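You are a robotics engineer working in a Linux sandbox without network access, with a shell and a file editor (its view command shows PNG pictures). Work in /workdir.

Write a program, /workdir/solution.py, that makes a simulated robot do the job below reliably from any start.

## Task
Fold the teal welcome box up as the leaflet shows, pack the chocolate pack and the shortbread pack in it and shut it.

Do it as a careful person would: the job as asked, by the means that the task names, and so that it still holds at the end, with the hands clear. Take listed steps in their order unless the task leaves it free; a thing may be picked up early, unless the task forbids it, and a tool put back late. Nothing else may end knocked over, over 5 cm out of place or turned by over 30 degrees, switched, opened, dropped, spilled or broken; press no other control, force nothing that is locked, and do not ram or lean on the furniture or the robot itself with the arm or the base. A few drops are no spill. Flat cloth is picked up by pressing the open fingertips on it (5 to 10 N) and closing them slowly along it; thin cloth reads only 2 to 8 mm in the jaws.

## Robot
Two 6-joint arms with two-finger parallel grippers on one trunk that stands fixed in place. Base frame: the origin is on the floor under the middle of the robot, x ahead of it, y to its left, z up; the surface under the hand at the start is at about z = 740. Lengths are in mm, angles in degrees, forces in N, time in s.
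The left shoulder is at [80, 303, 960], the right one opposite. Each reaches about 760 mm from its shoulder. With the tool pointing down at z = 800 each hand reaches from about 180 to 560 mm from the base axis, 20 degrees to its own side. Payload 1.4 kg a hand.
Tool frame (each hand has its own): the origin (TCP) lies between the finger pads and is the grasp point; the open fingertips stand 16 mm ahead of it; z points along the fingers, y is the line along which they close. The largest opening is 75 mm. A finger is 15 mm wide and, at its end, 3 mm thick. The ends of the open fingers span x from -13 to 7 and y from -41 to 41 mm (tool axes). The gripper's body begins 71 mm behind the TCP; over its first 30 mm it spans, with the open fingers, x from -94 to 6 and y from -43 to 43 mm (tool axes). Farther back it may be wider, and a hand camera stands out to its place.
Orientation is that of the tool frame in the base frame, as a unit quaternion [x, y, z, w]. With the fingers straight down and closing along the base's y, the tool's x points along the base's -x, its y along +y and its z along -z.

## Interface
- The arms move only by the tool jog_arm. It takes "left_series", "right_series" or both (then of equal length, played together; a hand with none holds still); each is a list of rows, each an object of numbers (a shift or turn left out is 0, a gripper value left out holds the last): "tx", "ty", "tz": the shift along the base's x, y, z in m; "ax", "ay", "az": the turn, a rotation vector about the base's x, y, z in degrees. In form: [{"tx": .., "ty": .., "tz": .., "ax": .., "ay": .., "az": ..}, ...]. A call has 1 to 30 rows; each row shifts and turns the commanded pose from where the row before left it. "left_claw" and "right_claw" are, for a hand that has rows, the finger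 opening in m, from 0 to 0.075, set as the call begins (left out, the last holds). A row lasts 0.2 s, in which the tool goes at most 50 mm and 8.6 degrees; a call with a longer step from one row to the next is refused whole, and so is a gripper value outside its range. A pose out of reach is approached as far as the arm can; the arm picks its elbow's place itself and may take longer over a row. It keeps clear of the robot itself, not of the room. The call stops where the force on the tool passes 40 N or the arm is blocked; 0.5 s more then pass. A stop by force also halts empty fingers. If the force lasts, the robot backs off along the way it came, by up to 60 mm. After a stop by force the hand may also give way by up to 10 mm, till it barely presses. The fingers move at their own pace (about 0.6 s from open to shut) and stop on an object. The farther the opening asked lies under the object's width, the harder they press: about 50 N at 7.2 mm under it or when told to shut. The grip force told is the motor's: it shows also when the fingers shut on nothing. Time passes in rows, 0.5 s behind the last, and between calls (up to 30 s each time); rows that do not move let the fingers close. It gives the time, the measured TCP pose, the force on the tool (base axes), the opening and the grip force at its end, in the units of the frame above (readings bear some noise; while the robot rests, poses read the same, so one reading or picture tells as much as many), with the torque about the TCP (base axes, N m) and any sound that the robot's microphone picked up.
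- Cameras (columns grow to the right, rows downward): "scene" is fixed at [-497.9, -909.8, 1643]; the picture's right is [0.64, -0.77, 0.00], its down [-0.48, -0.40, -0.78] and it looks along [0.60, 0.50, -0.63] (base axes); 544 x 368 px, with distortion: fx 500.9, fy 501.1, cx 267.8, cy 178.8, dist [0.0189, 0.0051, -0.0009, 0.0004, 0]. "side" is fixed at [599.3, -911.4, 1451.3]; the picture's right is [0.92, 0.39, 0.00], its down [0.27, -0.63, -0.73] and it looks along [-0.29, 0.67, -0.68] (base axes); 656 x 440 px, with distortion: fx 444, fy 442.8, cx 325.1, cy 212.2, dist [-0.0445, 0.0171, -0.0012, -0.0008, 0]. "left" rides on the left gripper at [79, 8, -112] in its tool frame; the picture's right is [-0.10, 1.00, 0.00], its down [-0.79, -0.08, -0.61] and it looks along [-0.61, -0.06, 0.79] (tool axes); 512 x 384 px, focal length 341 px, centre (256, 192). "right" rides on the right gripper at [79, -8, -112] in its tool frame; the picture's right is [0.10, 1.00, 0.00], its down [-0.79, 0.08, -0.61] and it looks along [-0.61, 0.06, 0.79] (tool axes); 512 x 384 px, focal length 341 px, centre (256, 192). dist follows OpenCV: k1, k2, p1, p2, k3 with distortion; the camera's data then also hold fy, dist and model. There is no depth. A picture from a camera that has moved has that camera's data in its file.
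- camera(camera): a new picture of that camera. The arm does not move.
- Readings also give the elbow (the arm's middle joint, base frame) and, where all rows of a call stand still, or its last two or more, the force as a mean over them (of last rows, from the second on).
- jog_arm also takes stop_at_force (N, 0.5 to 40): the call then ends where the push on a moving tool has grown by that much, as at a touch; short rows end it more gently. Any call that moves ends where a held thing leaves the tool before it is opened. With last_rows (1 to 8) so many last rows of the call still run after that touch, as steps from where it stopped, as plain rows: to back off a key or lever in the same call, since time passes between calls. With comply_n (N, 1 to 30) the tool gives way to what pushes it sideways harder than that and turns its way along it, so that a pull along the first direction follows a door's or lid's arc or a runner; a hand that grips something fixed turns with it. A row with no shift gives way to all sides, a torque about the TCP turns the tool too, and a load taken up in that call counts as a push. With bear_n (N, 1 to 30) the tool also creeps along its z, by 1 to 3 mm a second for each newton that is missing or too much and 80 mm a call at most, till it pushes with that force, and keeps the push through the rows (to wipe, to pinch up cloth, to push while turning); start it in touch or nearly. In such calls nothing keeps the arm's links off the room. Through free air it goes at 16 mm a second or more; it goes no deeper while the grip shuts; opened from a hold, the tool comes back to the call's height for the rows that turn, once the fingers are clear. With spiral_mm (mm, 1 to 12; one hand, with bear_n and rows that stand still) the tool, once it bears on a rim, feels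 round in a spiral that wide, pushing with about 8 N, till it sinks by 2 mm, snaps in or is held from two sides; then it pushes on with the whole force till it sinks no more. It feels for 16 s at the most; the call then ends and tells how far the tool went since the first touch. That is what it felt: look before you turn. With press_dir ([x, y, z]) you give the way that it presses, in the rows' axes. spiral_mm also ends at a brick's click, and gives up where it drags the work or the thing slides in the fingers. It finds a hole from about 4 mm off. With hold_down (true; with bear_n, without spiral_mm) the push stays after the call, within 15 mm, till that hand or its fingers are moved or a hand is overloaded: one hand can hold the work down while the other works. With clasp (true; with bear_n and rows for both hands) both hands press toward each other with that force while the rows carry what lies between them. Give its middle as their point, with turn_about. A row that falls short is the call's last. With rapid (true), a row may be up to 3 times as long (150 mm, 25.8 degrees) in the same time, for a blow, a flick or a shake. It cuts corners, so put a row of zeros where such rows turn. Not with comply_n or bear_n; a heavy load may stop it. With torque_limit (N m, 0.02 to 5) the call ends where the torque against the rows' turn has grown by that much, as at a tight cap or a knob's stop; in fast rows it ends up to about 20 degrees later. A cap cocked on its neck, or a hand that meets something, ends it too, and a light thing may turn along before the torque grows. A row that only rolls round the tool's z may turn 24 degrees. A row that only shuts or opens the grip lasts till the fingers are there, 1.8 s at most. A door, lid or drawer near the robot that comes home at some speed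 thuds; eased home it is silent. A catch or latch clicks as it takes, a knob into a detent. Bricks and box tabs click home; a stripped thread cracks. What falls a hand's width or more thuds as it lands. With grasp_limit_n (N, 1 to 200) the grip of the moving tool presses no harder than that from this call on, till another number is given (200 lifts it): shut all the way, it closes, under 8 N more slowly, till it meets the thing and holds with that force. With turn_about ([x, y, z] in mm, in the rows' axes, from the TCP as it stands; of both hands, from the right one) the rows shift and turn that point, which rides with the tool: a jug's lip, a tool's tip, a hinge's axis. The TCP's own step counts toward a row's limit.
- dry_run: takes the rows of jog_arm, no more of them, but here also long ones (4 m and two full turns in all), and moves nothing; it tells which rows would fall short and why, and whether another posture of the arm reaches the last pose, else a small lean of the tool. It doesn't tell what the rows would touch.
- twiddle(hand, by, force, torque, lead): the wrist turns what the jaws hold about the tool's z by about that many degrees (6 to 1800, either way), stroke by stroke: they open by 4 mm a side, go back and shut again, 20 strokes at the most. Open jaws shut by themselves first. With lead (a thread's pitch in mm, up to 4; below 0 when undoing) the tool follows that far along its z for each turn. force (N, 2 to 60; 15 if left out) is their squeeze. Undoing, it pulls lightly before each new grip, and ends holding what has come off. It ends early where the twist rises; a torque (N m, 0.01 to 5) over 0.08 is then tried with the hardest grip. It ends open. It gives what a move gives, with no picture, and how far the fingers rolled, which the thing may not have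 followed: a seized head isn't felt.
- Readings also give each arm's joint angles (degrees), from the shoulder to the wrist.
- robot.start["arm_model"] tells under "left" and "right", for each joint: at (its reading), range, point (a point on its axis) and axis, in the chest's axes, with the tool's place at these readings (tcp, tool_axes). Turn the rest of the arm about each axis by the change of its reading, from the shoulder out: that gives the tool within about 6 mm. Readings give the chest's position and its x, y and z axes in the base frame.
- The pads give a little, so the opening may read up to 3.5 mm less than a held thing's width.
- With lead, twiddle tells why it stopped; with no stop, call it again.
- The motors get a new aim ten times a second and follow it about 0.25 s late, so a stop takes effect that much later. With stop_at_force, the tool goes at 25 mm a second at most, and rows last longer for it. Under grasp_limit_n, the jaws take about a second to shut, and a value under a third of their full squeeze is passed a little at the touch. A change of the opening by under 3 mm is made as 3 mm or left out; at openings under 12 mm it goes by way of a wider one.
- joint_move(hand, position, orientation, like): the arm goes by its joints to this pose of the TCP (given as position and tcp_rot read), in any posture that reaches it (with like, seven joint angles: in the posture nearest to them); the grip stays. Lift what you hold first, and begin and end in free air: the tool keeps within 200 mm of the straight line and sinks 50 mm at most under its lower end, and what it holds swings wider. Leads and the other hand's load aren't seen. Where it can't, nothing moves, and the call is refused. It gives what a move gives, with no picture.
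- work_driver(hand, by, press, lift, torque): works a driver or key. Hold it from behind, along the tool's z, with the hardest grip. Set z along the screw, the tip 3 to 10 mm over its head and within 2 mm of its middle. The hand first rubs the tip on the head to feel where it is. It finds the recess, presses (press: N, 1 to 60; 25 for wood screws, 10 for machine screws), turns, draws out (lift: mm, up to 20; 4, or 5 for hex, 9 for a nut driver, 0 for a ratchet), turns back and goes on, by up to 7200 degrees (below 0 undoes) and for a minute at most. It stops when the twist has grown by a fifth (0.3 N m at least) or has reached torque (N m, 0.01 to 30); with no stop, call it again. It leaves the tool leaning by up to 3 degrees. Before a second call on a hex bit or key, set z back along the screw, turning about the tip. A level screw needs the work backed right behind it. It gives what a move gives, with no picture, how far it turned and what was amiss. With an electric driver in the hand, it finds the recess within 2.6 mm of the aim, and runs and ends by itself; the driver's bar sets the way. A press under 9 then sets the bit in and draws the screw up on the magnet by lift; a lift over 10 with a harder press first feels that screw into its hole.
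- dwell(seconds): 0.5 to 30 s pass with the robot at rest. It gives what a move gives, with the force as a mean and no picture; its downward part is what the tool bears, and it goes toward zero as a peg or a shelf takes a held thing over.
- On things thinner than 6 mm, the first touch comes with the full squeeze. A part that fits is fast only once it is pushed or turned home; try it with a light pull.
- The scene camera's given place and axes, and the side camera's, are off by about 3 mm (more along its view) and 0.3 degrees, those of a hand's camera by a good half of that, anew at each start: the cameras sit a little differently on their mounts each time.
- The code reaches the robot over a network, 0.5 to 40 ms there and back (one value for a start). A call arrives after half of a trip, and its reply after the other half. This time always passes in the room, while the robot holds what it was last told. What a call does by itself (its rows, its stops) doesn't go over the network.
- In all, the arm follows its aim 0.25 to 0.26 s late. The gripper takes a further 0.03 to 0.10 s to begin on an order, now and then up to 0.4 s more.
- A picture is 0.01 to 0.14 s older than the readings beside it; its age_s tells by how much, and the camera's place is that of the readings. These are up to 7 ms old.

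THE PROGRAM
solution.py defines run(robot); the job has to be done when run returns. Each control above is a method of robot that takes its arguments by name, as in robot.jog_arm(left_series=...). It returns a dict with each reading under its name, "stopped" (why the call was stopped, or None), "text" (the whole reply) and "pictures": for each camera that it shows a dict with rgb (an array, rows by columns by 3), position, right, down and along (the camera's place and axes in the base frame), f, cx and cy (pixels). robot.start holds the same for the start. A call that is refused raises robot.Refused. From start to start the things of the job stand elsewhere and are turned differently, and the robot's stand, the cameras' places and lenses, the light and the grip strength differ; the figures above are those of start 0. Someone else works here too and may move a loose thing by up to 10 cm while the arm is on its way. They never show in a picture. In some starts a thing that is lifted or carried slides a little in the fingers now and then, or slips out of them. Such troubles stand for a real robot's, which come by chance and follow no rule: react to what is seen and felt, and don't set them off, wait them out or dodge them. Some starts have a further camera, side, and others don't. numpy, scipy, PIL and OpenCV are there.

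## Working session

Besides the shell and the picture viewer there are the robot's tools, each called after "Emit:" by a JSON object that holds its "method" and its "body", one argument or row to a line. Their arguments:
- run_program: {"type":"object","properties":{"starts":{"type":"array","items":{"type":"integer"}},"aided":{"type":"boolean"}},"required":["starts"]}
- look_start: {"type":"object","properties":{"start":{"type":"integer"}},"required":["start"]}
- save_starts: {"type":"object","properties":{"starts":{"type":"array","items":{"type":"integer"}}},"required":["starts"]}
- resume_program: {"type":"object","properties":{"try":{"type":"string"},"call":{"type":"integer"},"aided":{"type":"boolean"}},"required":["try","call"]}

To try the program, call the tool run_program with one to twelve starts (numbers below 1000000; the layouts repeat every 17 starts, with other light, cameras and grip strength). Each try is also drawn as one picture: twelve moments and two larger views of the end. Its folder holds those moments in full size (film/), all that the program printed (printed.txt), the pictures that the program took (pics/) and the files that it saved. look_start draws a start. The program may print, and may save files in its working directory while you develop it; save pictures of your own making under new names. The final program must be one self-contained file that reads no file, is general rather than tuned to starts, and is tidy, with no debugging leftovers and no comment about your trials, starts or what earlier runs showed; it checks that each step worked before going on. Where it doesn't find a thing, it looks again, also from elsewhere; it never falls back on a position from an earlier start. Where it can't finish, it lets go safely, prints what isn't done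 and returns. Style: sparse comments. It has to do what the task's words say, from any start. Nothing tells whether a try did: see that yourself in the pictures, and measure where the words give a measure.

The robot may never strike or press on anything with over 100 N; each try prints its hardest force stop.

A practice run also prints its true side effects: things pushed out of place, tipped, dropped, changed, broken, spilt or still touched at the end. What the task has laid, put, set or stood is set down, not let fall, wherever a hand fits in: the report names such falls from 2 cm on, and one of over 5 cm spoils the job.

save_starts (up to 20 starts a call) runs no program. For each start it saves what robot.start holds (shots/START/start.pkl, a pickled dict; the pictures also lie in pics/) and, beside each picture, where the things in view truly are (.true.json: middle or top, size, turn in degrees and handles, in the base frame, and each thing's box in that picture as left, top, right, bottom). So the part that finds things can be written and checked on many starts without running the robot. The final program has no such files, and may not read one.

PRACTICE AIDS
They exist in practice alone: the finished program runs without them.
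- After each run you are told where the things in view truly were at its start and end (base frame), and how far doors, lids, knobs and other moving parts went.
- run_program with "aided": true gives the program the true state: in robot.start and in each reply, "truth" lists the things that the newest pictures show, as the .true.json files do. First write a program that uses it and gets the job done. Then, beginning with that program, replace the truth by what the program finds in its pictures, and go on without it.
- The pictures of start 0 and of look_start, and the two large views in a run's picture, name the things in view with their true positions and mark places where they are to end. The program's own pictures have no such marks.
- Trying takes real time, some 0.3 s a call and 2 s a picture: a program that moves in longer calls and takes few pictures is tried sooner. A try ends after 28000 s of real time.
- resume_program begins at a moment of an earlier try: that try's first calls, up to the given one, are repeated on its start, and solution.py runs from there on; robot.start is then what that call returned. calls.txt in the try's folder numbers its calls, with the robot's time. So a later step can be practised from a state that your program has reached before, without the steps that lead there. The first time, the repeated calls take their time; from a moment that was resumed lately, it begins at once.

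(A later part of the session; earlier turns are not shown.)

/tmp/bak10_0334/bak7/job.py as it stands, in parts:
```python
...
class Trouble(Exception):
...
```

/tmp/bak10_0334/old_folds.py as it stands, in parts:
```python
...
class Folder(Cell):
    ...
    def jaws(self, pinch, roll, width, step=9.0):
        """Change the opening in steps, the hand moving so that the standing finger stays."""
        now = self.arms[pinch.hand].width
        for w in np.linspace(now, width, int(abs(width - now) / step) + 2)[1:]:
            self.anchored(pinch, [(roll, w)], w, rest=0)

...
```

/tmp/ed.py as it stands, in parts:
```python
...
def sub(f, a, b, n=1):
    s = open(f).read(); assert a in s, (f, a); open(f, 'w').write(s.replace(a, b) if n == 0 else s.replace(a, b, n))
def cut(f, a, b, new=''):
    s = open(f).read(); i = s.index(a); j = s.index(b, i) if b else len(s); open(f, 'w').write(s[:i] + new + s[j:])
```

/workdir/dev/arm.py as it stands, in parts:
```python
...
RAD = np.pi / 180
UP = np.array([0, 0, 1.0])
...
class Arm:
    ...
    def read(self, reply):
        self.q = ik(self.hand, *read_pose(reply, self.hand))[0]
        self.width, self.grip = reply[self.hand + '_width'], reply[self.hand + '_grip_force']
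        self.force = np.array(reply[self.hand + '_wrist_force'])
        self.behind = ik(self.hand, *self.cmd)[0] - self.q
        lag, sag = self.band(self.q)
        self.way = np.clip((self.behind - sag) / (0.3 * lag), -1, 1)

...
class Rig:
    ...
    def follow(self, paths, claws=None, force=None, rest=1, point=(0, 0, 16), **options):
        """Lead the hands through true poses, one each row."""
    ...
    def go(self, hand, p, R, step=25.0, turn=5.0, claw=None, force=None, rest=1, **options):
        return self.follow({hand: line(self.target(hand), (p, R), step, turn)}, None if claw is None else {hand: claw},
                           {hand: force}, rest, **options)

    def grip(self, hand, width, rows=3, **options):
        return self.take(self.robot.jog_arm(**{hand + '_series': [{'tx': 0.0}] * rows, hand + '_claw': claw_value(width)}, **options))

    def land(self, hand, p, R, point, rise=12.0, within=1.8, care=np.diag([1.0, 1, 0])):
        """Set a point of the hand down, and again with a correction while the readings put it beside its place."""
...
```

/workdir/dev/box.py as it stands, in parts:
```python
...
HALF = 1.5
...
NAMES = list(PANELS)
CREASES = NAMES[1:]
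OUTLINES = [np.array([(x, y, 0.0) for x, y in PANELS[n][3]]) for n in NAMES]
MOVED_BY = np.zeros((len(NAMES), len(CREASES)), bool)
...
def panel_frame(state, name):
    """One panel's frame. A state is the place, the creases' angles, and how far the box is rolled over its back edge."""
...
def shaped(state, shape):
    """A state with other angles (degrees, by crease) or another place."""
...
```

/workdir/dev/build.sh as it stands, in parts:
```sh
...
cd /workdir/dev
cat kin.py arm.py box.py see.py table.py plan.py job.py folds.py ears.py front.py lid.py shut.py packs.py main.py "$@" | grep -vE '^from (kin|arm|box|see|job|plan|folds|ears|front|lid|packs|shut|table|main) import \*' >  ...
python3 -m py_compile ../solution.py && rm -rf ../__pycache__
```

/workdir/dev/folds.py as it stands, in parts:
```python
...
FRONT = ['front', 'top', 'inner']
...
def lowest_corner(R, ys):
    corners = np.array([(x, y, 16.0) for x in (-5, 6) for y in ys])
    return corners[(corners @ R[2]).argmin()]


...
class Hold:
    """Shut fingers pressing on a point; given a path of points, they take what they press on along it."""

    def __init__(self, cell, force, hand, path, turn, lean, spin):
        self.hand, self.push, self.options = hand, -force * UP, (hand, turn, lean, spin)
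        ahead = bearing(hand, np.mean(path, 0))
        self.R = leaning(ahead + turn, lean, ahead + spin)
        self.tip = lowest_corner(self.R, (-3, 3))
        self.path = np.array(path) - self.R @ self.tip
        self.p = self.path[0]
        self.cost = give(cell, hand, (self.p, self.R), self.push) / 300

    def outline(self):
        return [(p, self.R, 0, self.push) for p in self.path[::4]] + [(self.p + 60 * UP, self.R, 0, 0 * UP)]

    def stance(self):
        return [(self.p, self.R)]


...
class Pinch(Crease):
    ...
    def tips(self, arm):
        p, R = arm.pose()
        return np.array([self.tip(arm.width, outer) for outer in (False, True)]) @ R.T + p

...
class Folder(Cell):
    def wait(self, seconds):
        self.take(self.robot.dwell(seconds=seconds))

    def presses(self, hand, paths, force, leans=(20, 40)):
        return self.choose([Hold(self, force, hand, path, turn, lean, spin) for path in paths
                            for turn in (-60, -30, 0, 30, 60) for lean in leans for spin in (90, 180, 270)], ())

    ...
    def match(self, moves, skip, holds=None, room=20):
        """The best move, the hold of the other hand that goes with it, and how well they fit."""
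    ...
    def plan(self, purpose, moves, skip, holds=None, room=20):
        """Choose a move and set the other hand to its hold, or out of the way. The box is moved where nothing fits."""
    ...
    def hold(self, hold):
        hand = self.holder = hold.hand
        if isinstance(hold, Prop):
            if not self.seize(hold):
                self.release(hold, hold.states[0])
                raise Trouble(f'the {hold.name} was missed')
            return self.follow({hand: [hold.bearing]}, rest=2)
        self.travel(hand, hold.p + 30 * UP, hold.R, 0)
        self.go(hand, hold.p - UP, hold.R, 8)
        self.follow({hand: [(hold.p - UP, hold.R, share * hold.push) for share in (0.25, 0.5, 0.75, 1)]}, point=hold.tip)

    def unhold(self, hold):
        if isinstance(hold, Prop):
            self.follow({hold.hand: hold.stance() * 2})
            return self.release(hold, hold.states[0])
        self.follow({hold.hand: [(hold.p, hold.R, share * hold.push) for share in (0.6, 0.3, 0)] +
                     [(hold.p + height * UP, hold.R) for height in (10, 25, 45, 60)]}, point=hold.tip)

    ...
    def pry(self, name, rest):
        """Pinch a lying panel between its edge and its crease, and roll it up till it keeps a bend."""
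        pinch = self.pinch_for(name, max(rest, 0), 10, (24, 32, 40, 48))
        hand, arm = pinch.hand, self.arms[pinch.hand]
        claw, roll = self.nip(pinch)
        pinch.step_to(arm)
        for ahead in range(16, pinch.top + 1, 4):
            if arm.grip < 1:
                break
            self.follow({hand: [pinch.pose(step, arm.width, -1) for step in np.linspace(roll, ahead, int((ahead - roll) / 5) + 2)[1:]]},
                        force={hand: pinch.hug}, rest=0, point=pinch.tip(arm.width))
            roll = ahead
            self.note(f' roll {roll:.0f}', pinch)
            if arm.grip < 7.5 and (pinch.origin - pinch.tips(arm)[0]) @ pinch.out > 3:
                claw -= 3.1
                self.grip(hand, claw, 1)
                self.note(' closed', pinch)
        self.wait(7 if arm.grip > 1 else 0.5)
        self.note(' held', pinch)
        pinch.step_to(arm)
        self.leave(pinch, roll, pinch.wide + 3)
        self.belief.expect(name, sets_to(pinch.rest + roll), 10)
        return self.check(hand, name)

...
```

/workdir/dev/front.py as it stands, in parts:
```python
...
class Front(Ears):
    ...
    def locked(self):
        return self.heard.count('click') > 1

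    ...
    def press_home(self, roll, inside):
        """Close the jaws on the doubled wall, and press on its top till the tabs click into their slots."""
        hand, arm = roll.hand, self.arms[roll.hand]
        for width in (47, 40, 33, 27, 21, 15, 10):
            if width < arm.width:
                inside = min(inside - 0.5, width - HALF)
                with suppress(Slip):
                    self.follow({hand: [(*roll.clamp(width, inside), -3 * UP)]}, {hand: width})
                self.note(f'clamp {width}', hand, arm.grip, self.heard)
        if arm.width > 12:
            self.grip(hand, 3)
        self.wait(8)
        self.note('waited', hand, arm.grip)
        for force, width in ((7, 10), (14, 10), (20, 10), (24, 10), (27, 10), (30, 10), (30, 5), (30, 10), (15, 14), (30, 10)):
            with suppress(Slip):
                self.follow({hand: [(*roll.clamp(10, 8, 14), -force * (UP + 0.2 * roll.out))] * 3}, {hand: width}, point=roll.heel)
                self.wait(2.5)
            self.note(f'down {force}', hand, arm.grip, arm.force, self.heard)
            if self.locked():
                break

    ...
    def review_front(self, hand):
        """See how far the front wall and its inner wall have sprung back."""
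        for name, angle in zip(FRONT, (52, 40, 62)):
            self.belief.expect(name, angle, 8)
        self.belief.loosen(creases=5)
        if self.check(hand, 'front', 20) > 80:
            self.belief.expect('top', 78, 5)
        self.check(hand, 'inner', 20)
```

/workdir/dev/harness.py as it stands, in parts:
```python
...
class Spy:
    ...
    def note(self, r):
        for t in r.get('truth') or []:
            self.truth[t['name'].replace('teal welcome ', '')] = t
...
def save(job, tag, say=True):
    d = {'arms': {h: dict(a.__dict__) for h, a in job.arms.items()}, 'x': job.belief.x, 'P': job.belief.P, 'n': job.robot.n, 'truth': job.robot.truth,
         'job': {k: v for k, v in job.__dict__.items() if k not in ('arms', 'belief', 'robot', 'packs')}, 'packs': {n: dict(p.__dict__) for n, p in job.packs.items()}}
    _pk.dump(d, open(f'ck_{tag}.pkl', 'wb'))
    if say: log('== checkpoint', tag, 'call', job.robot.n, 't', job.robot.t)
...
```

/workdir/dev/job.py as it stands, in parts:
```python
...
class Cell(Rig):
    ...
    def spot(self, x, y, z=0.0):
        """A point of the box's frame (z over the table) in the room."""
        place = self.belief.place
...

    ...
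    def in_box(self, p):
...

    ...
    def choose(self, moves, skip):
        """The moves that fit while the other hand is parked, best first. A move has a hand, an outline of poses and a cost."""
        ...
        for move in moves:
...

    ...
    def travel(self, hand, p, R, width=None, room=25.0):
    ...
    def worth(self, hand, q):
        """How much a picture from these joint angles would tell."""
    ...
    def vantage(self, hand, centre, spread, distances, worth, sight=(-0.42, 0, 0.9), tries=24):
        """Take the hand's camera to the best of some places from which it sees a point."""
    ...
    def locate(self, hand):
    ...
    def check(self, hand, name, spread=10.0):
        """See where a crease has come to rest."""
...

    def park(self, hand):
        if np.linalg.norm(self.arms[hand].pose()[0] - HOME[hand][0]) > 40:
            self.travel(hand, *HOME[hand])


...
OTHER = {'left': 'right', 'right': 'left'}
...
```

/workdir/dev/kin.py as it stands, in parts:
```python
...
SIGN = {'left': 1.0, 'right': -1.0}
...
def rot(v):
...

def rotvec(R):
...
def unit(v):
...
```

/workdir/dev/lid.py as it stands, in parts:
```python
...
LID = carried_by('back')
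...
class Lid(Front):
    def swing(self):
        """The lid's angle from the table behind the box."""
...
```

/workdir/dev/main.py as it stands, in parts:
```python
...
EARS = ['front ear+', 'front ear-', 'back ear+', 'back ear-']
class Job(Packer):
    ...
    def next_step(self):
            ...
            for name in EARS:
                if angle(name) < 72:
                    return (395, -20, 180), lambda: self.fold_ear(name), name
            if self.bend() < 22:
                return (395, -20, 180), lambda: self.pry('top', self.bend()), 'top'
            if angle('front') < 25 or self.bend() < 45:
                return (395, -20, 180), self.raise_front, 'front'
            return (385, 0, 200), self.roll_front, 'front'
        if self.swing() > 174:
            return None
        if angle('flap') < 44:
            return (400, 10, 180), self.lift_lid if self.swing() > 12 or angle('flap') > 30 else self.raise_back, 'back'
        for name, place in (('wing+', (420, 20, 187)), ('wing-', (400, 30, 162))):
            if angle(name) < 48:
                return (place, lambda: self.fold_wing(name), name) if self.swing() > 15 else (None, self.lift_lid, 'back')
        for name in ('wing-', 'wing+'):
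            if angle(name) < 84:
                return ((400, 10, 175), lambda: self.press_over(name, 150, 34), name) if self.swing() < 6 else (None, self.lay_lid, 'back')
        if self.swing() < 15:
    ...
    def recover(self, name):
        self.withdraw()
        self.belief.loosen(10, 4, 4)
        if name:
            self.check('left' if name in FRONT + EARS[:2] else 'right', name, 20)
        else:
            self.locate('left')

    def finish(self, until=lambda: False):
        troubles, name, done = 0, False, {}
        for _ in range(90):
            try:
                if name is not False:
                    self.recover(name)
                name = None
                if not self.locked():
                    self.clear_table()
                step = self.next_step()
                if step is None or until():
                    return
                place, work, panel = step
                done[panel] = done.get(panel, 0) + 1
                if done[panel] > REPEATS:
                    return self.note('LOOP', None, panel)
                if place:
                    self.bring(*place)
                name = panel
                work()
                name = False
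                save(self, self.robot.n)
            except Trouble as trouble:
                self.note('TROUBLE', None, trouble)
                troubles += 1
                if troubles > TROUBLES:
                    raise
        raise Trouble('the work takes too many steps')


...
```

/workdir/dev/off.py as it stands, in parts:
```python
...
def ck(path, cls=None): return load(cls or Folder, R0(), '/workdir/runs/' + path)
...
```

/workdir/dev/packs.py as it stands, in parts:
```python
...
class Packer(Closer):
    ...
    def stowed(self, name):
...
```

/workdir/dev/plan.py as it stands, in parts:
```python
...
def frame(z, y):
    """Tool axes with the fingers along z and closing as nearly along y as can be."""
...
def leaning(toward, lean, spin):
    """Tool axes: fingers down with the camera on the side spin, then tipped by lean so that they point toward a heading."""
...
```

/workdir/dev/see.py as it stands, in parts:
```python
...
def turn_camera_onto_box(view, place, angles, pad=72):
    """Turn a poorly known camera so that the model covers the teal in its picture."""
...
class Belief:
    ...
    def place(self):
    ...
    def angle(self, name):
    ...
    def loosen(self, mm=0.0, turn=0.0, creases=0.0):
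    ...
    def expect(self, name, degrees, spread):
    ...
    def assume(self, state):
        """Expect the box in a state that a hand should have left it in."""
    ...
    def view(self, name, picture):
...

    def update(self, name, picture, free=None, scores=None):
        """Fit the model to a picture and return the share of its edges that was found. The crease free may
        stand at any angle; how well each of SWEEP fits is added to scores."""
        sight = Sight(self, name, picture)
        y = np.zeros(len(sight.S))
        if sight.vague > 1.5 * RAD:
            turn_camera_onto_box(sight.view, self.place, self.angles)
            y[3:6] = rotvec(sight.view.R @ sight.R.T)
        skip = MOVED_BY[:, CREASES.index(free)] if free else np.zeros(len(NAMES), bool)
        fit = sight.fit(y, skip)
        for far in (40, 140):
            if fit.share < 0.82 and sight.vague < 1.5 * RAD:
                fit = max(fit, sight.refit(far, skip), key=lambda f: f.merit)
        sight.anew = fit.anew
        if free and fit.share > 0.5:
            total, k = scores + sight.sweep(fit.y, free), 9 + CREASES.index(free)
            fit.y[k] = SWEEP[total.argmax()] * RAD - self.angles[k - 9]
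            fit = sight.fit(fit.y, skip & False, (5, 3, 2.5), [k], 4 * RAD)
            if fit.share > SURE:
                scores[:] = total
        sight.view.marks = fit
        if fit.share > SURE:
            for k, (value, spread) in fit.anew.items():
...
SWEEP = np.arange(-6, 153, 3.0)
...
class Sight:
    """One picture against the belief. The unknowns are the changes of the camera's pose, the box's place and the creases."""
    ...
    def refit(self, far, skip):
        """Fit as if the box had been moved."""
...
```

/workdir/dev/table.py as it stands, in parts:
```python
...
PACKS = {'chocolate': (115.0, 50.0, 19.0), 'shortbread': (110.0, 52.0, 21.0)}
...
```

```bash
cd /workdir/dev; python3 - <<'E'
exec(open('/tmp/ed.py').read())
cut('see.py', "    def update(self, name, picture, free=None, scores=None):", "        sight.anew = fit.anew\n", '''    def match(self, name, picture, skip):
        sight = Sight(self, name, picture)
        y = np.zeros(len(sight.S))
        if sight.vague > 1.5 * RAD:
            turn_camera_onto_box(sight.view, self.place, self.angles)
            y[3:6] = rotvec(sight.view.R @ sight.R.T)
        fit = sight.fit(y, skip)
        for far in (40, 140):
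            if fit.share < 0.82 and sight.vague < 1.5 * RAD:
                fit = max(fit, sight.refit(far, skip), key=lambda f: f.merit)
        return sight, fit

    def update(self, name, picture, free=None, scores=None):
        """Fit the model to a picture and return the share of its edges that was found. The crease free may
        stand at any angle; how well each of SWEEP fits is added to scores."""
        skip = MOVED_BY[:, CREASES.index(free)] if free else np.zeros(len(NAMES), bool)
        sight, fit = self.match(name, picture, skip)
''')
sub('job.py', "    def park(self, hand):", '''    def review(self, hand, names, shapes):
        """See which of some sets of angles these creases have; the first one takes the most room."""
        states, merits = [shaped(self.belief.state, dict(zip(names, shape))) for shape in shapes], np.zeros(len(shapes))
        middle = panel_frame(states[0], names[0])[0] @ OUTLINES[NAMES.index(names[0])].mean(0) + panel_frame(states[0], names[0])[1]
        for _ in range(3):
            self.belief.assume(states[0])
            if self.vantage(hand, middle, 50, (270, 380), lambda q, way: self.worth(hand, q)):
                picture = self.picture(hand)
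                for k, state in enumerate(states):
                    self.belief.assume(state)
                    for name in names:
                        self.belief.expect(name, self.belief.angle(name), 7)
                    merits[k] += self.belief.match(hand, picture, np.zeros(len(NAMES), bool))[1].merit
                self.note('review', None, merits)
            if np.diff(np.sort(merits))[-1] > 80:
                break
        self.belief.assume(states[merits.argmax()])

    def park(self, hand):''')
cut('front.py', "        for name, angle in zip(FRONT, (52, 40, 62)):", "        self.check(hand, 'inner', 20)", '''        self.belief.loosen(4, 2, 5)
        self.review(hand, FRONT, [(50, 40, 12), (52, 35, 70), (52, 62, 50), (90, 78, 102), (45, 10, 40), (0, 20, 10)])
        self.check(hand, 'front', 15)
''')
sub('folds.py', '''    """Shut fingers pressing on a point; given a path of points, they take what they press on along it."""
''', '''    """Shut fingers pressing on a point; given a path of points, they take what they press on along it."""
    within = np.inf
''')
sub('folds.py', "        self.go(hand, hold.p - UP, hold.R, 8)\n", "        self.land(hand, hold.p, hold.R, hold.tip, within=hold.within)\n")
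cut('folds.py', "        for ahead in range(16, pinch.top + 1, 4):", "        self.wait(7 if arm.grip > 1 else 0.5)", '''        with suppress(Slip):
            for ahead in range(16, pinch.top + 1, 4):
                if arm.grip < 1:
                    break
                self.follow({hand: [pinch.pose(step, arm.width, -1) for step in np.linspace(roll, ahead, int((ahead - roll) / 5) + 2)[1:]]},
                            force={hand: pinch.hug}, rest=0, point=pinch.tip(arm.width))
                roll = ahead
                self.note(f' roll {roll:.0f}', pinch)
                if arm.grip < 7.5 and (pinch.origin - pinch.tips(arm)[0]) @ pinch.out > 3:
                    claw -= 3.1
                    self.grip(hand, claw, 1)
                    self.note(' closed', pinch)
''')
E
cat > shut.py <<'E'
from lid import *


class Pin(Hold):
    """Shut fingertips on top of the front wall, leaning away from the lid's way."""
    within = 1.3

    def __init__(self, cell, x, turn, lean, spin):
        ahead = cell.belief.place[2] / RAD + 90 + turn
        self.hand, self.push, self.options = 'left', -14 * UP, (x, turn, lean, spin)
        self.R = leaning(ahead, lean, ahead + spin)
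        self.tip = lowest_corner(self.R, (-3, 3))
        self.p = cell.spot(x, -74.5, 52.2) - self.R @ self.tip
        self.path = self.p[None]
        self.cost = abs(turn) / 100 + abs(x) / 100 + lean / 100


class Shut:
    """The open jaws over the lid's end. One fingertip pushes the lid, whose angle counts from the table behind the box;
    near the end the other hooks the flap in."""
    hand, wide, narrow, reach, bent = 'right', 75.0, 58.0, 120.0, 114.0

    def __init__(self, cell, flip, side, x):
        self.state, self.flip, self.side, self.x, self.options = cell.belief.state, flip, side, x, (flip, side, x)
        self.rest, self.flap = cell.belief.angle('lid'), cell.belief.angle('flap')
        self.start = cell.belief.angle('back') + self.rest
        self.across, self.back = cell.way(1, 0), cell.way(0, 1)
        self.cost = abs(side) / 150 + abs(x) / 100

    def face(self, name, angle, y, flap=0.0, upright=90.0):
        """A point on the outer face of the lid or the flap, and the way into that face."""
        back = min(angle - self.rest, upright)
        R, t = panel_frame(shaped(self.state, {'back': back, 'lid': angle - back, 'flap': flap}), name)
        return R @ [self.x, y, -HALF] + t, R[:, 2]

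    def pose(self, point, jaws, width):
        """The pushing fingertip at a point, with the other one lying from it along jaws."""
        R = rot(jaws * self.side * RAD) @ frame(np.cross(self.across, jaws), self.flip * jaws)
        return point - R @ [lowest_corner(R, [0])[0] * bool(self.side), -self.flip * width / 2, 16], R

    def push(self, angle, width, gap=0.0, force=0.0, reach=reach):
        lean = np.interp(angle, (90, 150, 180), (35, 16, 10))
        point, way = self.face('lid', angle, 130.6 + reach)
        gap += (153 - reach) * max(np.tan((90 - lean - angle) * RAD), 0) if angle < 90 else 0
        return (*self.pose(point - gap * way, rot(-self.across * lean * RAD) @ -self.back, width), force * way)

    def hook(self, angle, flap):
        tip, _ = self.face('flap', angle, 283.7 + np.interp(angle, (152, 168), (30, 25)), flap, 86)
        end, down = self.face('lid', angle, 283.7, 0, 86)
        depth = (tip - end) @ down
        point = tip - depth * down + np.cross(self.across, down) * np.sqrt(self.narrow ** 2 - depth ** 2)
        return (*self.pose(point, unit(tip - point), self.narrow), min(max(flap - self.flap, 0) / 16, 4) * self.back - 1.5 * UP)

    def outline(self, shared=False):
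        angles = (140,) if shared else np.linspace(self.start, 140, 5)
        return [(*self.push(angle, self.wide)[:2], self.wide, 0 * UP) for angle in angles] + [
            (*pose[:2], self.narrow, pose[2]) for pose in (self.hook(152, self.bent), self.hook(168, self.bent - 4), self.push(180, self.narrow, 0, 6))]


class Closer(Lid):
    def hook_flap(self, shut):
        """Draw the flap in, and lower the lid till the flap's edge is behind the front wall."""
        arm, lead, tip = self.arms[shut.hand], np.zeros(3), np.array([0, shut.flip * shut.narrow / 2, 16])
        steps = [(152, flap) for flap in np.linspace(shut.flap, shut.bent, 4)] + [(158, shut.bent - 2), (163, shut.bent - 4), (169, shut.bent - 6)]
        for a, b in zip(steps, steps[1:]):
            poses = [shut.hook(*stage) for stage in np.linspace(a, b, 3)[1:]]
            for _ in range(4):
                with suppress(Slip):
                    self.follow({shut.hand: [(p + lead, R, force) for p, R, force in poses]}, rest=0, point=tip)
                (p, R, _), (at, axes) = poses[-1], arm.pose()
                short = p + R @ tip - at - axes @ tip
                lead = np.clip(lead + 0.7 * short, -25, [25, 25, 5])
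                lead -= shut.back * min(lead @ shut.back + 5, 0)
                self.note('hook', 'left', np.round(b), self.in_box(p + R @ tip), self.in_box(at + axes @ tip))
                if b[1] < 100 or short @ shut.back < 3 and (b[0] < 169 or short[2] > -4):
                    break
                poses = poses[-1:]

    def close(self):
        shut, pin = self.plan('shut the lid', lambda: [
            Shut(self, flip, side, x) for flip in (1, -1) for side in range(-30, 31, 15) for x in (-12, 12)], LID, lambda: self.choose([
                Pin(self, x, turn, lean, spin) for x in (-20, 20) for turn in range(-30, 31, 15) for lean in (52, 60) for spin in (90, 270)], NAMES), 8)
        hand, arm = shut.hand, self.arms[shut.hand]
        self.note('pinned', pin.hand, self.in_box(self.arms[pin.hand].pose()[0] + self.arms[pin.hand].pose()[1] @ pin.tip))
        p, R, _ = shut.push(shut.start, shut.wide, 14)
        self.travel(hand, p - 70 * R[:, 2], R, shut.wide)
        self.go(hand, p, R, 12)
        self.follow({hand: [shut.push(angle, shut.wide, 0, 1.0 * (angle > 90)) for angle in np.arange(shut.start, 145, 2)]})
        self.follow({hand: [shut.push(angle, shut.narrow, 0, 1) for angle in (146, 149, 152)]}, {hand: shut.narrow})
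        self.wait(6)
        self.note('narrow', hand)
        save(self, 'half')
        if self.arms[pin.hand].pose()[0][2] < pin.p[2] - 14:
            raise Trouble('the fingers have slipped off the front wall')
        self.hook_flap(shut)
        with suppress(Slip):
            self.go(hand, *shut.push(172, shut.narrow, reach=95)[:2], 8, 4, force=-2.5 * UP)
        self.note('unhooked', hand)
        self.follow({pin.hand: [(pin.p, pin.R, share * pin.push) for share in (0.6, 0.3, 0)]}, point=pin.tip)
        self.go(pin.hand, pin.p - 55 * pin.R[:, 2] + 4 * UP, pin.R, 10)
        for force in (3, 5, 8):
            self.follow({hand: [shut.push(180, shut.narrow, 0, force, 95)] * 2})
            self.note(f'home {force}', hand, arm.force)
        self.wait(12)
        self.follow({hand: [shut.push(180, shut.narrow, gap, 3 * (gap < 0), 95) for gap in (-1, 0, 15, 40, 70, 100, 140)]})
        self.note('free', hand)
        self.wait(6)
        self.belief.assume(shaped(self.belief.state, {'back': 52, 'lid': 50}))
        self.park(pin.hand)
        self.review_lid(hand)

    def press_lid(self):
        """Press a lid down whose flap is already behind the front wall."""
        for hand in SIGN:
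            for hold in self.presses(hand, [[self.spot(x, -30, 53)] for x in (0, -25, 25)], 8, (0, 20))[:1]:
                self.park(OTHER[hand])
                self.hold(hold)
                self.wait(12)
                self.unhold(hold)
                self.belief.assume(shaped(self.belief.state, {'back': 52, 'lid': 50}))
                return self.review_lid(hand)
        raise Trouble('no hand can press the lid')

    def review_lid(self, hand):
        """See how far the lid stands open."""
        self.belief.loosen(6, 2, 3)
        self.review(hand, ['back', 'lid', 'flap'], [(52, 50, 58), (52, 50, 30), (48, 25, 60), (36, 0, 60), (3, 0, 60), (90, 62, 58), (90, 76, 96), (90, 89, 90)])
        for name in ('back', 'lid', 'flap') if self.swing() < 160 else ('lid',):
            self.check(hand, name, 8)
E
python3 - <<'E'
exec(open('/tmp/ed.py').read())
sub('main.py', """        if self.swing() > 174:
            return None
""", """        if self.swing() > 162:
            return (None, self.press_lid, 'back') if self.swing() < 175 else None
        if self.swing() > 60 and all(self.stowed(name) for name in PACKS):
            return (400, 10, 180), self.close, 'back'
""")
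cut('main.py', "        if name:\n            self.check(", "    def finish", """        if name == 'back':
            self.review_lid('right')
        elif name == 'front' and not self.locked():
            self.review_front('left')
        elif name:
            self.check('left' if name in FRONT + EARS[:2] else 'right', name, 20)
        else:
            self.locate('left')

""")
E
./X 082_start7/ck_919.pkl "J.close()"; cat > /tmp/o.py <<'E'
exec(open('/workdir/dev/off.py').read())
import glob
J=ck('082_start7/ck_919.pkl', Job)
for nar in (50,58,66,72):
    Shut.narrow=nar
    for yaw in (180,170,190):
        J.belief.place[2]=yaw*RAD
        m,h,f=J.match(lambda: [Shut(J, flip, side, x) for flip in (1, -1) for side in range(-30, 31, 15) for x in (-12, 12)], LID, lambda: J.choose([Pin(J, x, turn, lean, spin) for x in (-20, 20) for turn in range(-30, 31, 15) for lean in (52, 60) for spin in (90, 270)], NAMES), 8)
        print(nar,yaw,m and m.options,h and h.options,round(f,2), m and round(m.fit,2), h and round(h.fit,2))
E
ls ../runs/082_start7/ | grep ck_ | tr '\n' ' '; python3 /tmp/o.py
```

```text
ck_1035.pkl ck_1049.pkl ck_1063.pkl ck_1077.pkl ck_867.pkl ck_893.pkl ck_919.pkl ck_947.pkl ck_965.pkl ck_half.pkl 50 180 (1, -30, 12) (-20, 0, 60, 270) 0.01 0.5 1
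50 170 None None 0.0 None None
50 190 (1, -30, 12) (-20, -30, 52, 270) 0.26 0.5 0.91
58 180 (1, -30, 12) (-20, -15, 60, 270) 0.21 0.56 1
58 170 (1, -30, 12) (-20, 0, 60, 270) 0.04 0.56 1
58 190 (1, -30, 12) (-20, -15, 60, 270) 0.28 0.56 1
66 180 (1, -30, 12) (-20, -15, 60, 270) 0.17 0.71 1
66 170 None None 0.0 None None
66 190 (1, -30, 12) (-20, -15, 60, 270) 0.45 0.71 1
72 180 (1, -15, -12) (20, 30, 60, 90) 0.19 0.28 0.21
72 170 (1, -30, 12) (-20, 0, 52, 270) 0.02 0.6 1
72 190 (1, -30, 12) (-20, -15, 60, 270) 0.43 0.6 1
```

```bash
cd /workdir; ls; cd dev; ls; wc -l kin.py arm.py box.py see.py table.py plan.py job.py folds.py ears.py front.py lid.py shut.py packs.py main.py; cat X; cat xb.py; cat x21.py; cat harness.py
```

```text
dev
pics
runs
shots
solution.py
start0
G
L
M
X
a1.py
a10.py
a11.py
a12.py
a2.py
a3.py
a4.py
a5.py
a6.py
a7.py
a8.py
a9.py
arm.py
bak7
bak8
bak9
box.py
box0.py
build.sh
e1.py
e2.py
e3.py
ears.py
f1.py
folds.py
front.py
geo.py
harness.py
job.py
k0.py
kin.py
leaflets.pkl
lid.py
lift.py
main.py
mock.py
o1.py
o2.py
o3.py
off.py
old_box.py
old_ears6.py
old_folds.py
old_folds2.py
old_folds3.py
old_folds4.py
old_folds5.py
old_folds6.py
old_front6.py
old_see.py
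old_shut1.py
packs.py
plan.py
pry.py
rect.py
see.py
sheet.py
shut.py
t1.py
t2.py
table.py
tr.py
vt.py
vt2.py
x0.py
x1.py
x10.py
x11.py
x12.py
x13.py
x14.py
x15.py
x16.py
x17.py
x18.py
x2.py
x20.py
x21.py
x22.py
x3.py
x4.py
x5.py
x6.py
x7.py
x8.py
x9.py
xb.py
xx.py
    92 kin.py
   301 arm.py
   125 box.py
   402 see.py
   124 table.py
   112 plan.py
   207 job.py
   514 folds.py
    17 ears.py
   140 front.py
    83 lid.py
   129 shut.py
   178 packs.py
   160 main.py
  2584 total
#!/bin/bash
# usage: X checkpoint 'python statements using J'
cd /workdir/dev
cat > xx.py <<F
def run(robot):
    J = resume(robot, '$1')
    def f():
        $2
    guarded(J, f)
F
./build.sh harness.py xb.py xx.py
def _note(self, tag, P=None, *more):
    s = ''
    if hasattr(P, 'foot'):
        A = self.arms[P.hand]; t = P.tips(A) - P.origin
        s = f"in {t[0] @ P.out:.1f} {t[0][2]:.1f} out {t[1] @ P.out:.1f} {t[1][2]:.1f} w {A.width} g {A.grip} F {A.force[2]:.0f}"
    elif isinstance(P, str):
        A = self.arms[P]; p, R = A.pose(); s = f'tip {self.in_box(p + 16 * R[:, 2])} w {A.width}'
    log(self.robot.n, tag, s, *more, self.robot.tell())
Cell.note = _note
def tell_angles(J, guess={}):
    for n, a in (guess if MOCK else J.robot.angles()).items(): J.belief.expect(n, a, 1.5)
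_check = Cell.check
def _told_check(J, hand, name, spread=10.0):
    if MOCK: J.survey(hand); return J.belief.angle(name)
    n = J.robot.n; _check(J, hand, name, spread)
    log('   seen', name, round(J.belief.angle(name)), 'true', round(J.robot.angles().get(name, -99)), 'in', J.robot.n - n)
    return J.belief.angle(name)
Cell.check = _told_check
def begin(robot):
    robot = Spy(robot); J = Job(robot); robot.job = J
    return J
def resume(robot, path):
    J = load(Job, robot, '/workdir/runs/' + path)
    for a in J.arms.values():
        if not MOCK and a.hand + '_position' in robot.start: a.read(robot.start)
    return J
def guarded(J, f):
    import traceback, time
    t = time.process_time()
    try: f()
    except Trouble as e: log('END', e)
    except Exception: log(traceback.format_exc())
    finally: log('cpu', round(time.process_time() - t), 'calls', J.robot.n, 'time', J.robot.t); finish(J)
def run(robot):
    J = begin(robot)
    def f():
        J.explore(); save(J, 'cal'); J.finish()
    guarded(J, f)


import pickle as _pk, copy as _cp, os as _os
np.set_printoptions(precision=1, suppress=True, linewidth=200)
_LOG = open('log.txt', 'w'); MOCK = bool(_os.environ.get('MOCK'))
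def log(*a):
    print(*a, file=_LOG, flush=True)
class Spy:
    def __init__(self, robot, n=0):
        self._r, self.n, self.start, self.Refused = robot, n, robot.start, robot.Refused
        self.truth, self.trace, self.job, self.t, self.loud, self.said = {}, [], None, 0, 0, {}
        self.note(robot.start)
    def note(self, r):
        for t in r.get('truth') or []:
            self.truth[t['name'].replace('teal welcome ', '')] = t
    def __getattr__(self, name):
        f = getattr(self._r, name)
        def call(**k):
            r = f(**k); self.n += 1; self.note(r); self.t = r.get('time', self.t)
            extra = [l for l in r['text'].split('\n') if l and not l.startswith(('stops so far', 'time', 'left_', 'right_', 'chest', 'right joints', 'left joints', 'taken', 'stops so far'))]
            if extra:
                self.loud = getattr(self, 'loud', 0) + 1 if 'out of reach' in extra[0] else 0
                if self.loud < 4: log('   !', self.n, name, ' | '.join(extra).replace('out of reach, approached as far as the arm can', 'short')[:260])
            self.trace.append((self.n, name, k, {a: b for a, b in r.items() if a != 'pictures'}, {h: (a.cmd, a.push.copy(), a.synced) for h, a in self.job.arms.items()} if self.job else None))
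            return r
        return call
    SHORT = {'right side': 'side+', 'left side': 'side-', 'right front ear': 'front ear+', 'left front ear': 'front ear-', 'right back ear': 'back ear+', 'left back ear': 'back ear-', 'front wall': 'front', 'wall top': 'top', 'inner wall': 'inner', 'back wall': 'back', 'lid': 'lid', 'lid flap': 'flap', 'right lid wing': 'wing+', 'left lid wing': 'wing-'}
    def angles(self):
        return {s: self.truth['box ' + n]['now'] for n, s in self.SHORT.items() if 'box ' + n in self.truth}
    def pack_error(self, name, pack):
        t = self.truth.get(name + ' pack')
        if not t or not pack: return '-'
        return f"err {(pack.centre - t['centre']).round(0)} {(pack.yaw / RAD - t['yaw'] + 90) % 180 - 90:.0f} true {t['centre']} y{t['yaw']:.0f} t{t['tilt']}"
    def tell(self):
        b = self.truth.get('box')
        if not b: return ''
        return f"T {b['centre'][0]:.0f},{b['centre'][1]:.0f} y{b['yaw']:.0f} " + (f"z{b['centre'][2]:.0f} t{b['tilt']} " if b['tilt'] or b['centre'][2] > 743 else '') + self.news()
    def news(self):
        out = {k: v for k, v in self.angles().items() if abs(v - self.said.get(k, 0)) > 1.6}; self.said.update(out)
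        return ' '.join(f"{k.replace('ront ','').replace('ack ','')}={v:.0f}" for k, v in out.items())
def save(job, tag, say=True):
    d = {'arms': {h: dict(a.__dict__) for h, a in job.arms.items()}, 'x': job.belief.x, 'P': job.belief.P, 'n': job.robot.n, 'truth': job.robot.truth,
         'job': {k: v for k, v in job.__dict__.items() if k not in ('arms', 'belief', 'robot', 'packs')}, 'packs': {n: dict(p.__dict__) for n, p in job.packs.items()}}
    _pk.dump(d, open(f'ck_{tag}.pkl', 'wb'))
    if say: log('== checkpoint', tag, 'call', job.robot.n, 't', job.robot.t)
def load(cls, robot, path):
    d = _pk.load(open(path, 'rb')); job = cls.__new__(cls); job.__dict__.update(d['job'])
    job.robot = Spy(robot, d['n']); job.robot.truth = {**d['truth'], **job.robot.truth}; job.robot.job = job; job.arms = {}
    for h, a in d['arms'].items():
        job.arms[h] = Arm.__new__(Arm); job.arms[h].__dict__.update({k: v for k, v in a.items() if not hasattr(Arm, k)})
    job.packs = {}
    for n, p in d.get('packs', {}).items(): job.packs[n] = Pack.__new__(Pack); job.packs[n].__dict__.update(p)
    job.holder = None; job.rim = getattr(job, 'rim', np.array([150, 500.])); job.belief = Belief(job.arms, job.packs); job.belief.x, job.belief.P = d['x'], d['P']
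    if MOCK: robot.adopt(job)
    return job
def finish(job):
    _pk.dump(job.robot.trace, open('trace.pkl', 'wb'))

_look = Cell.look
def _logged_look(self, name, *sweep):
    if MOCK: return True
    pic = self.picture(name)
    _pk.dump((name, pic, {h: dict(a.__dict__) for h, a in self.arms.items()}, self.belief.x.copy(), self.belief.P.copy(), dict(self.robot.truth)), open(f'v{self.robot.n:03d}.pkl', 'wb'))
    v, share = self.belief.update(name, pic, *sweep)
    log('look', self.robot.n, name, round(share, 2), self.belief.place[:2], round(self.belief.place[2] / RAD, 1), 'err', ' '.join(f"{k.replace('ront ','').replace('ack ','')}{self.belief.angle(k) - v:+.0f}" for k, v in self.robot.angles().items() if abs(self.belief.angle(k) - v) > 2.5), '|', self.robot.tell())
    return share > SURE
Cell.look = _logged_look
def snap(self, name):
    if MOCK: return
    pic = self.picture(name)
    _pk.dump((name, pic, {h: dict(a.__dict__) for h, a in self.arms.items()}, self.belief.x.copy(), self.belief.P.copy(), dict(self.robot.truth)), open(f'v{self.robot.n:03d}.pkl', 'wb'))
Cell.snap = snap
```

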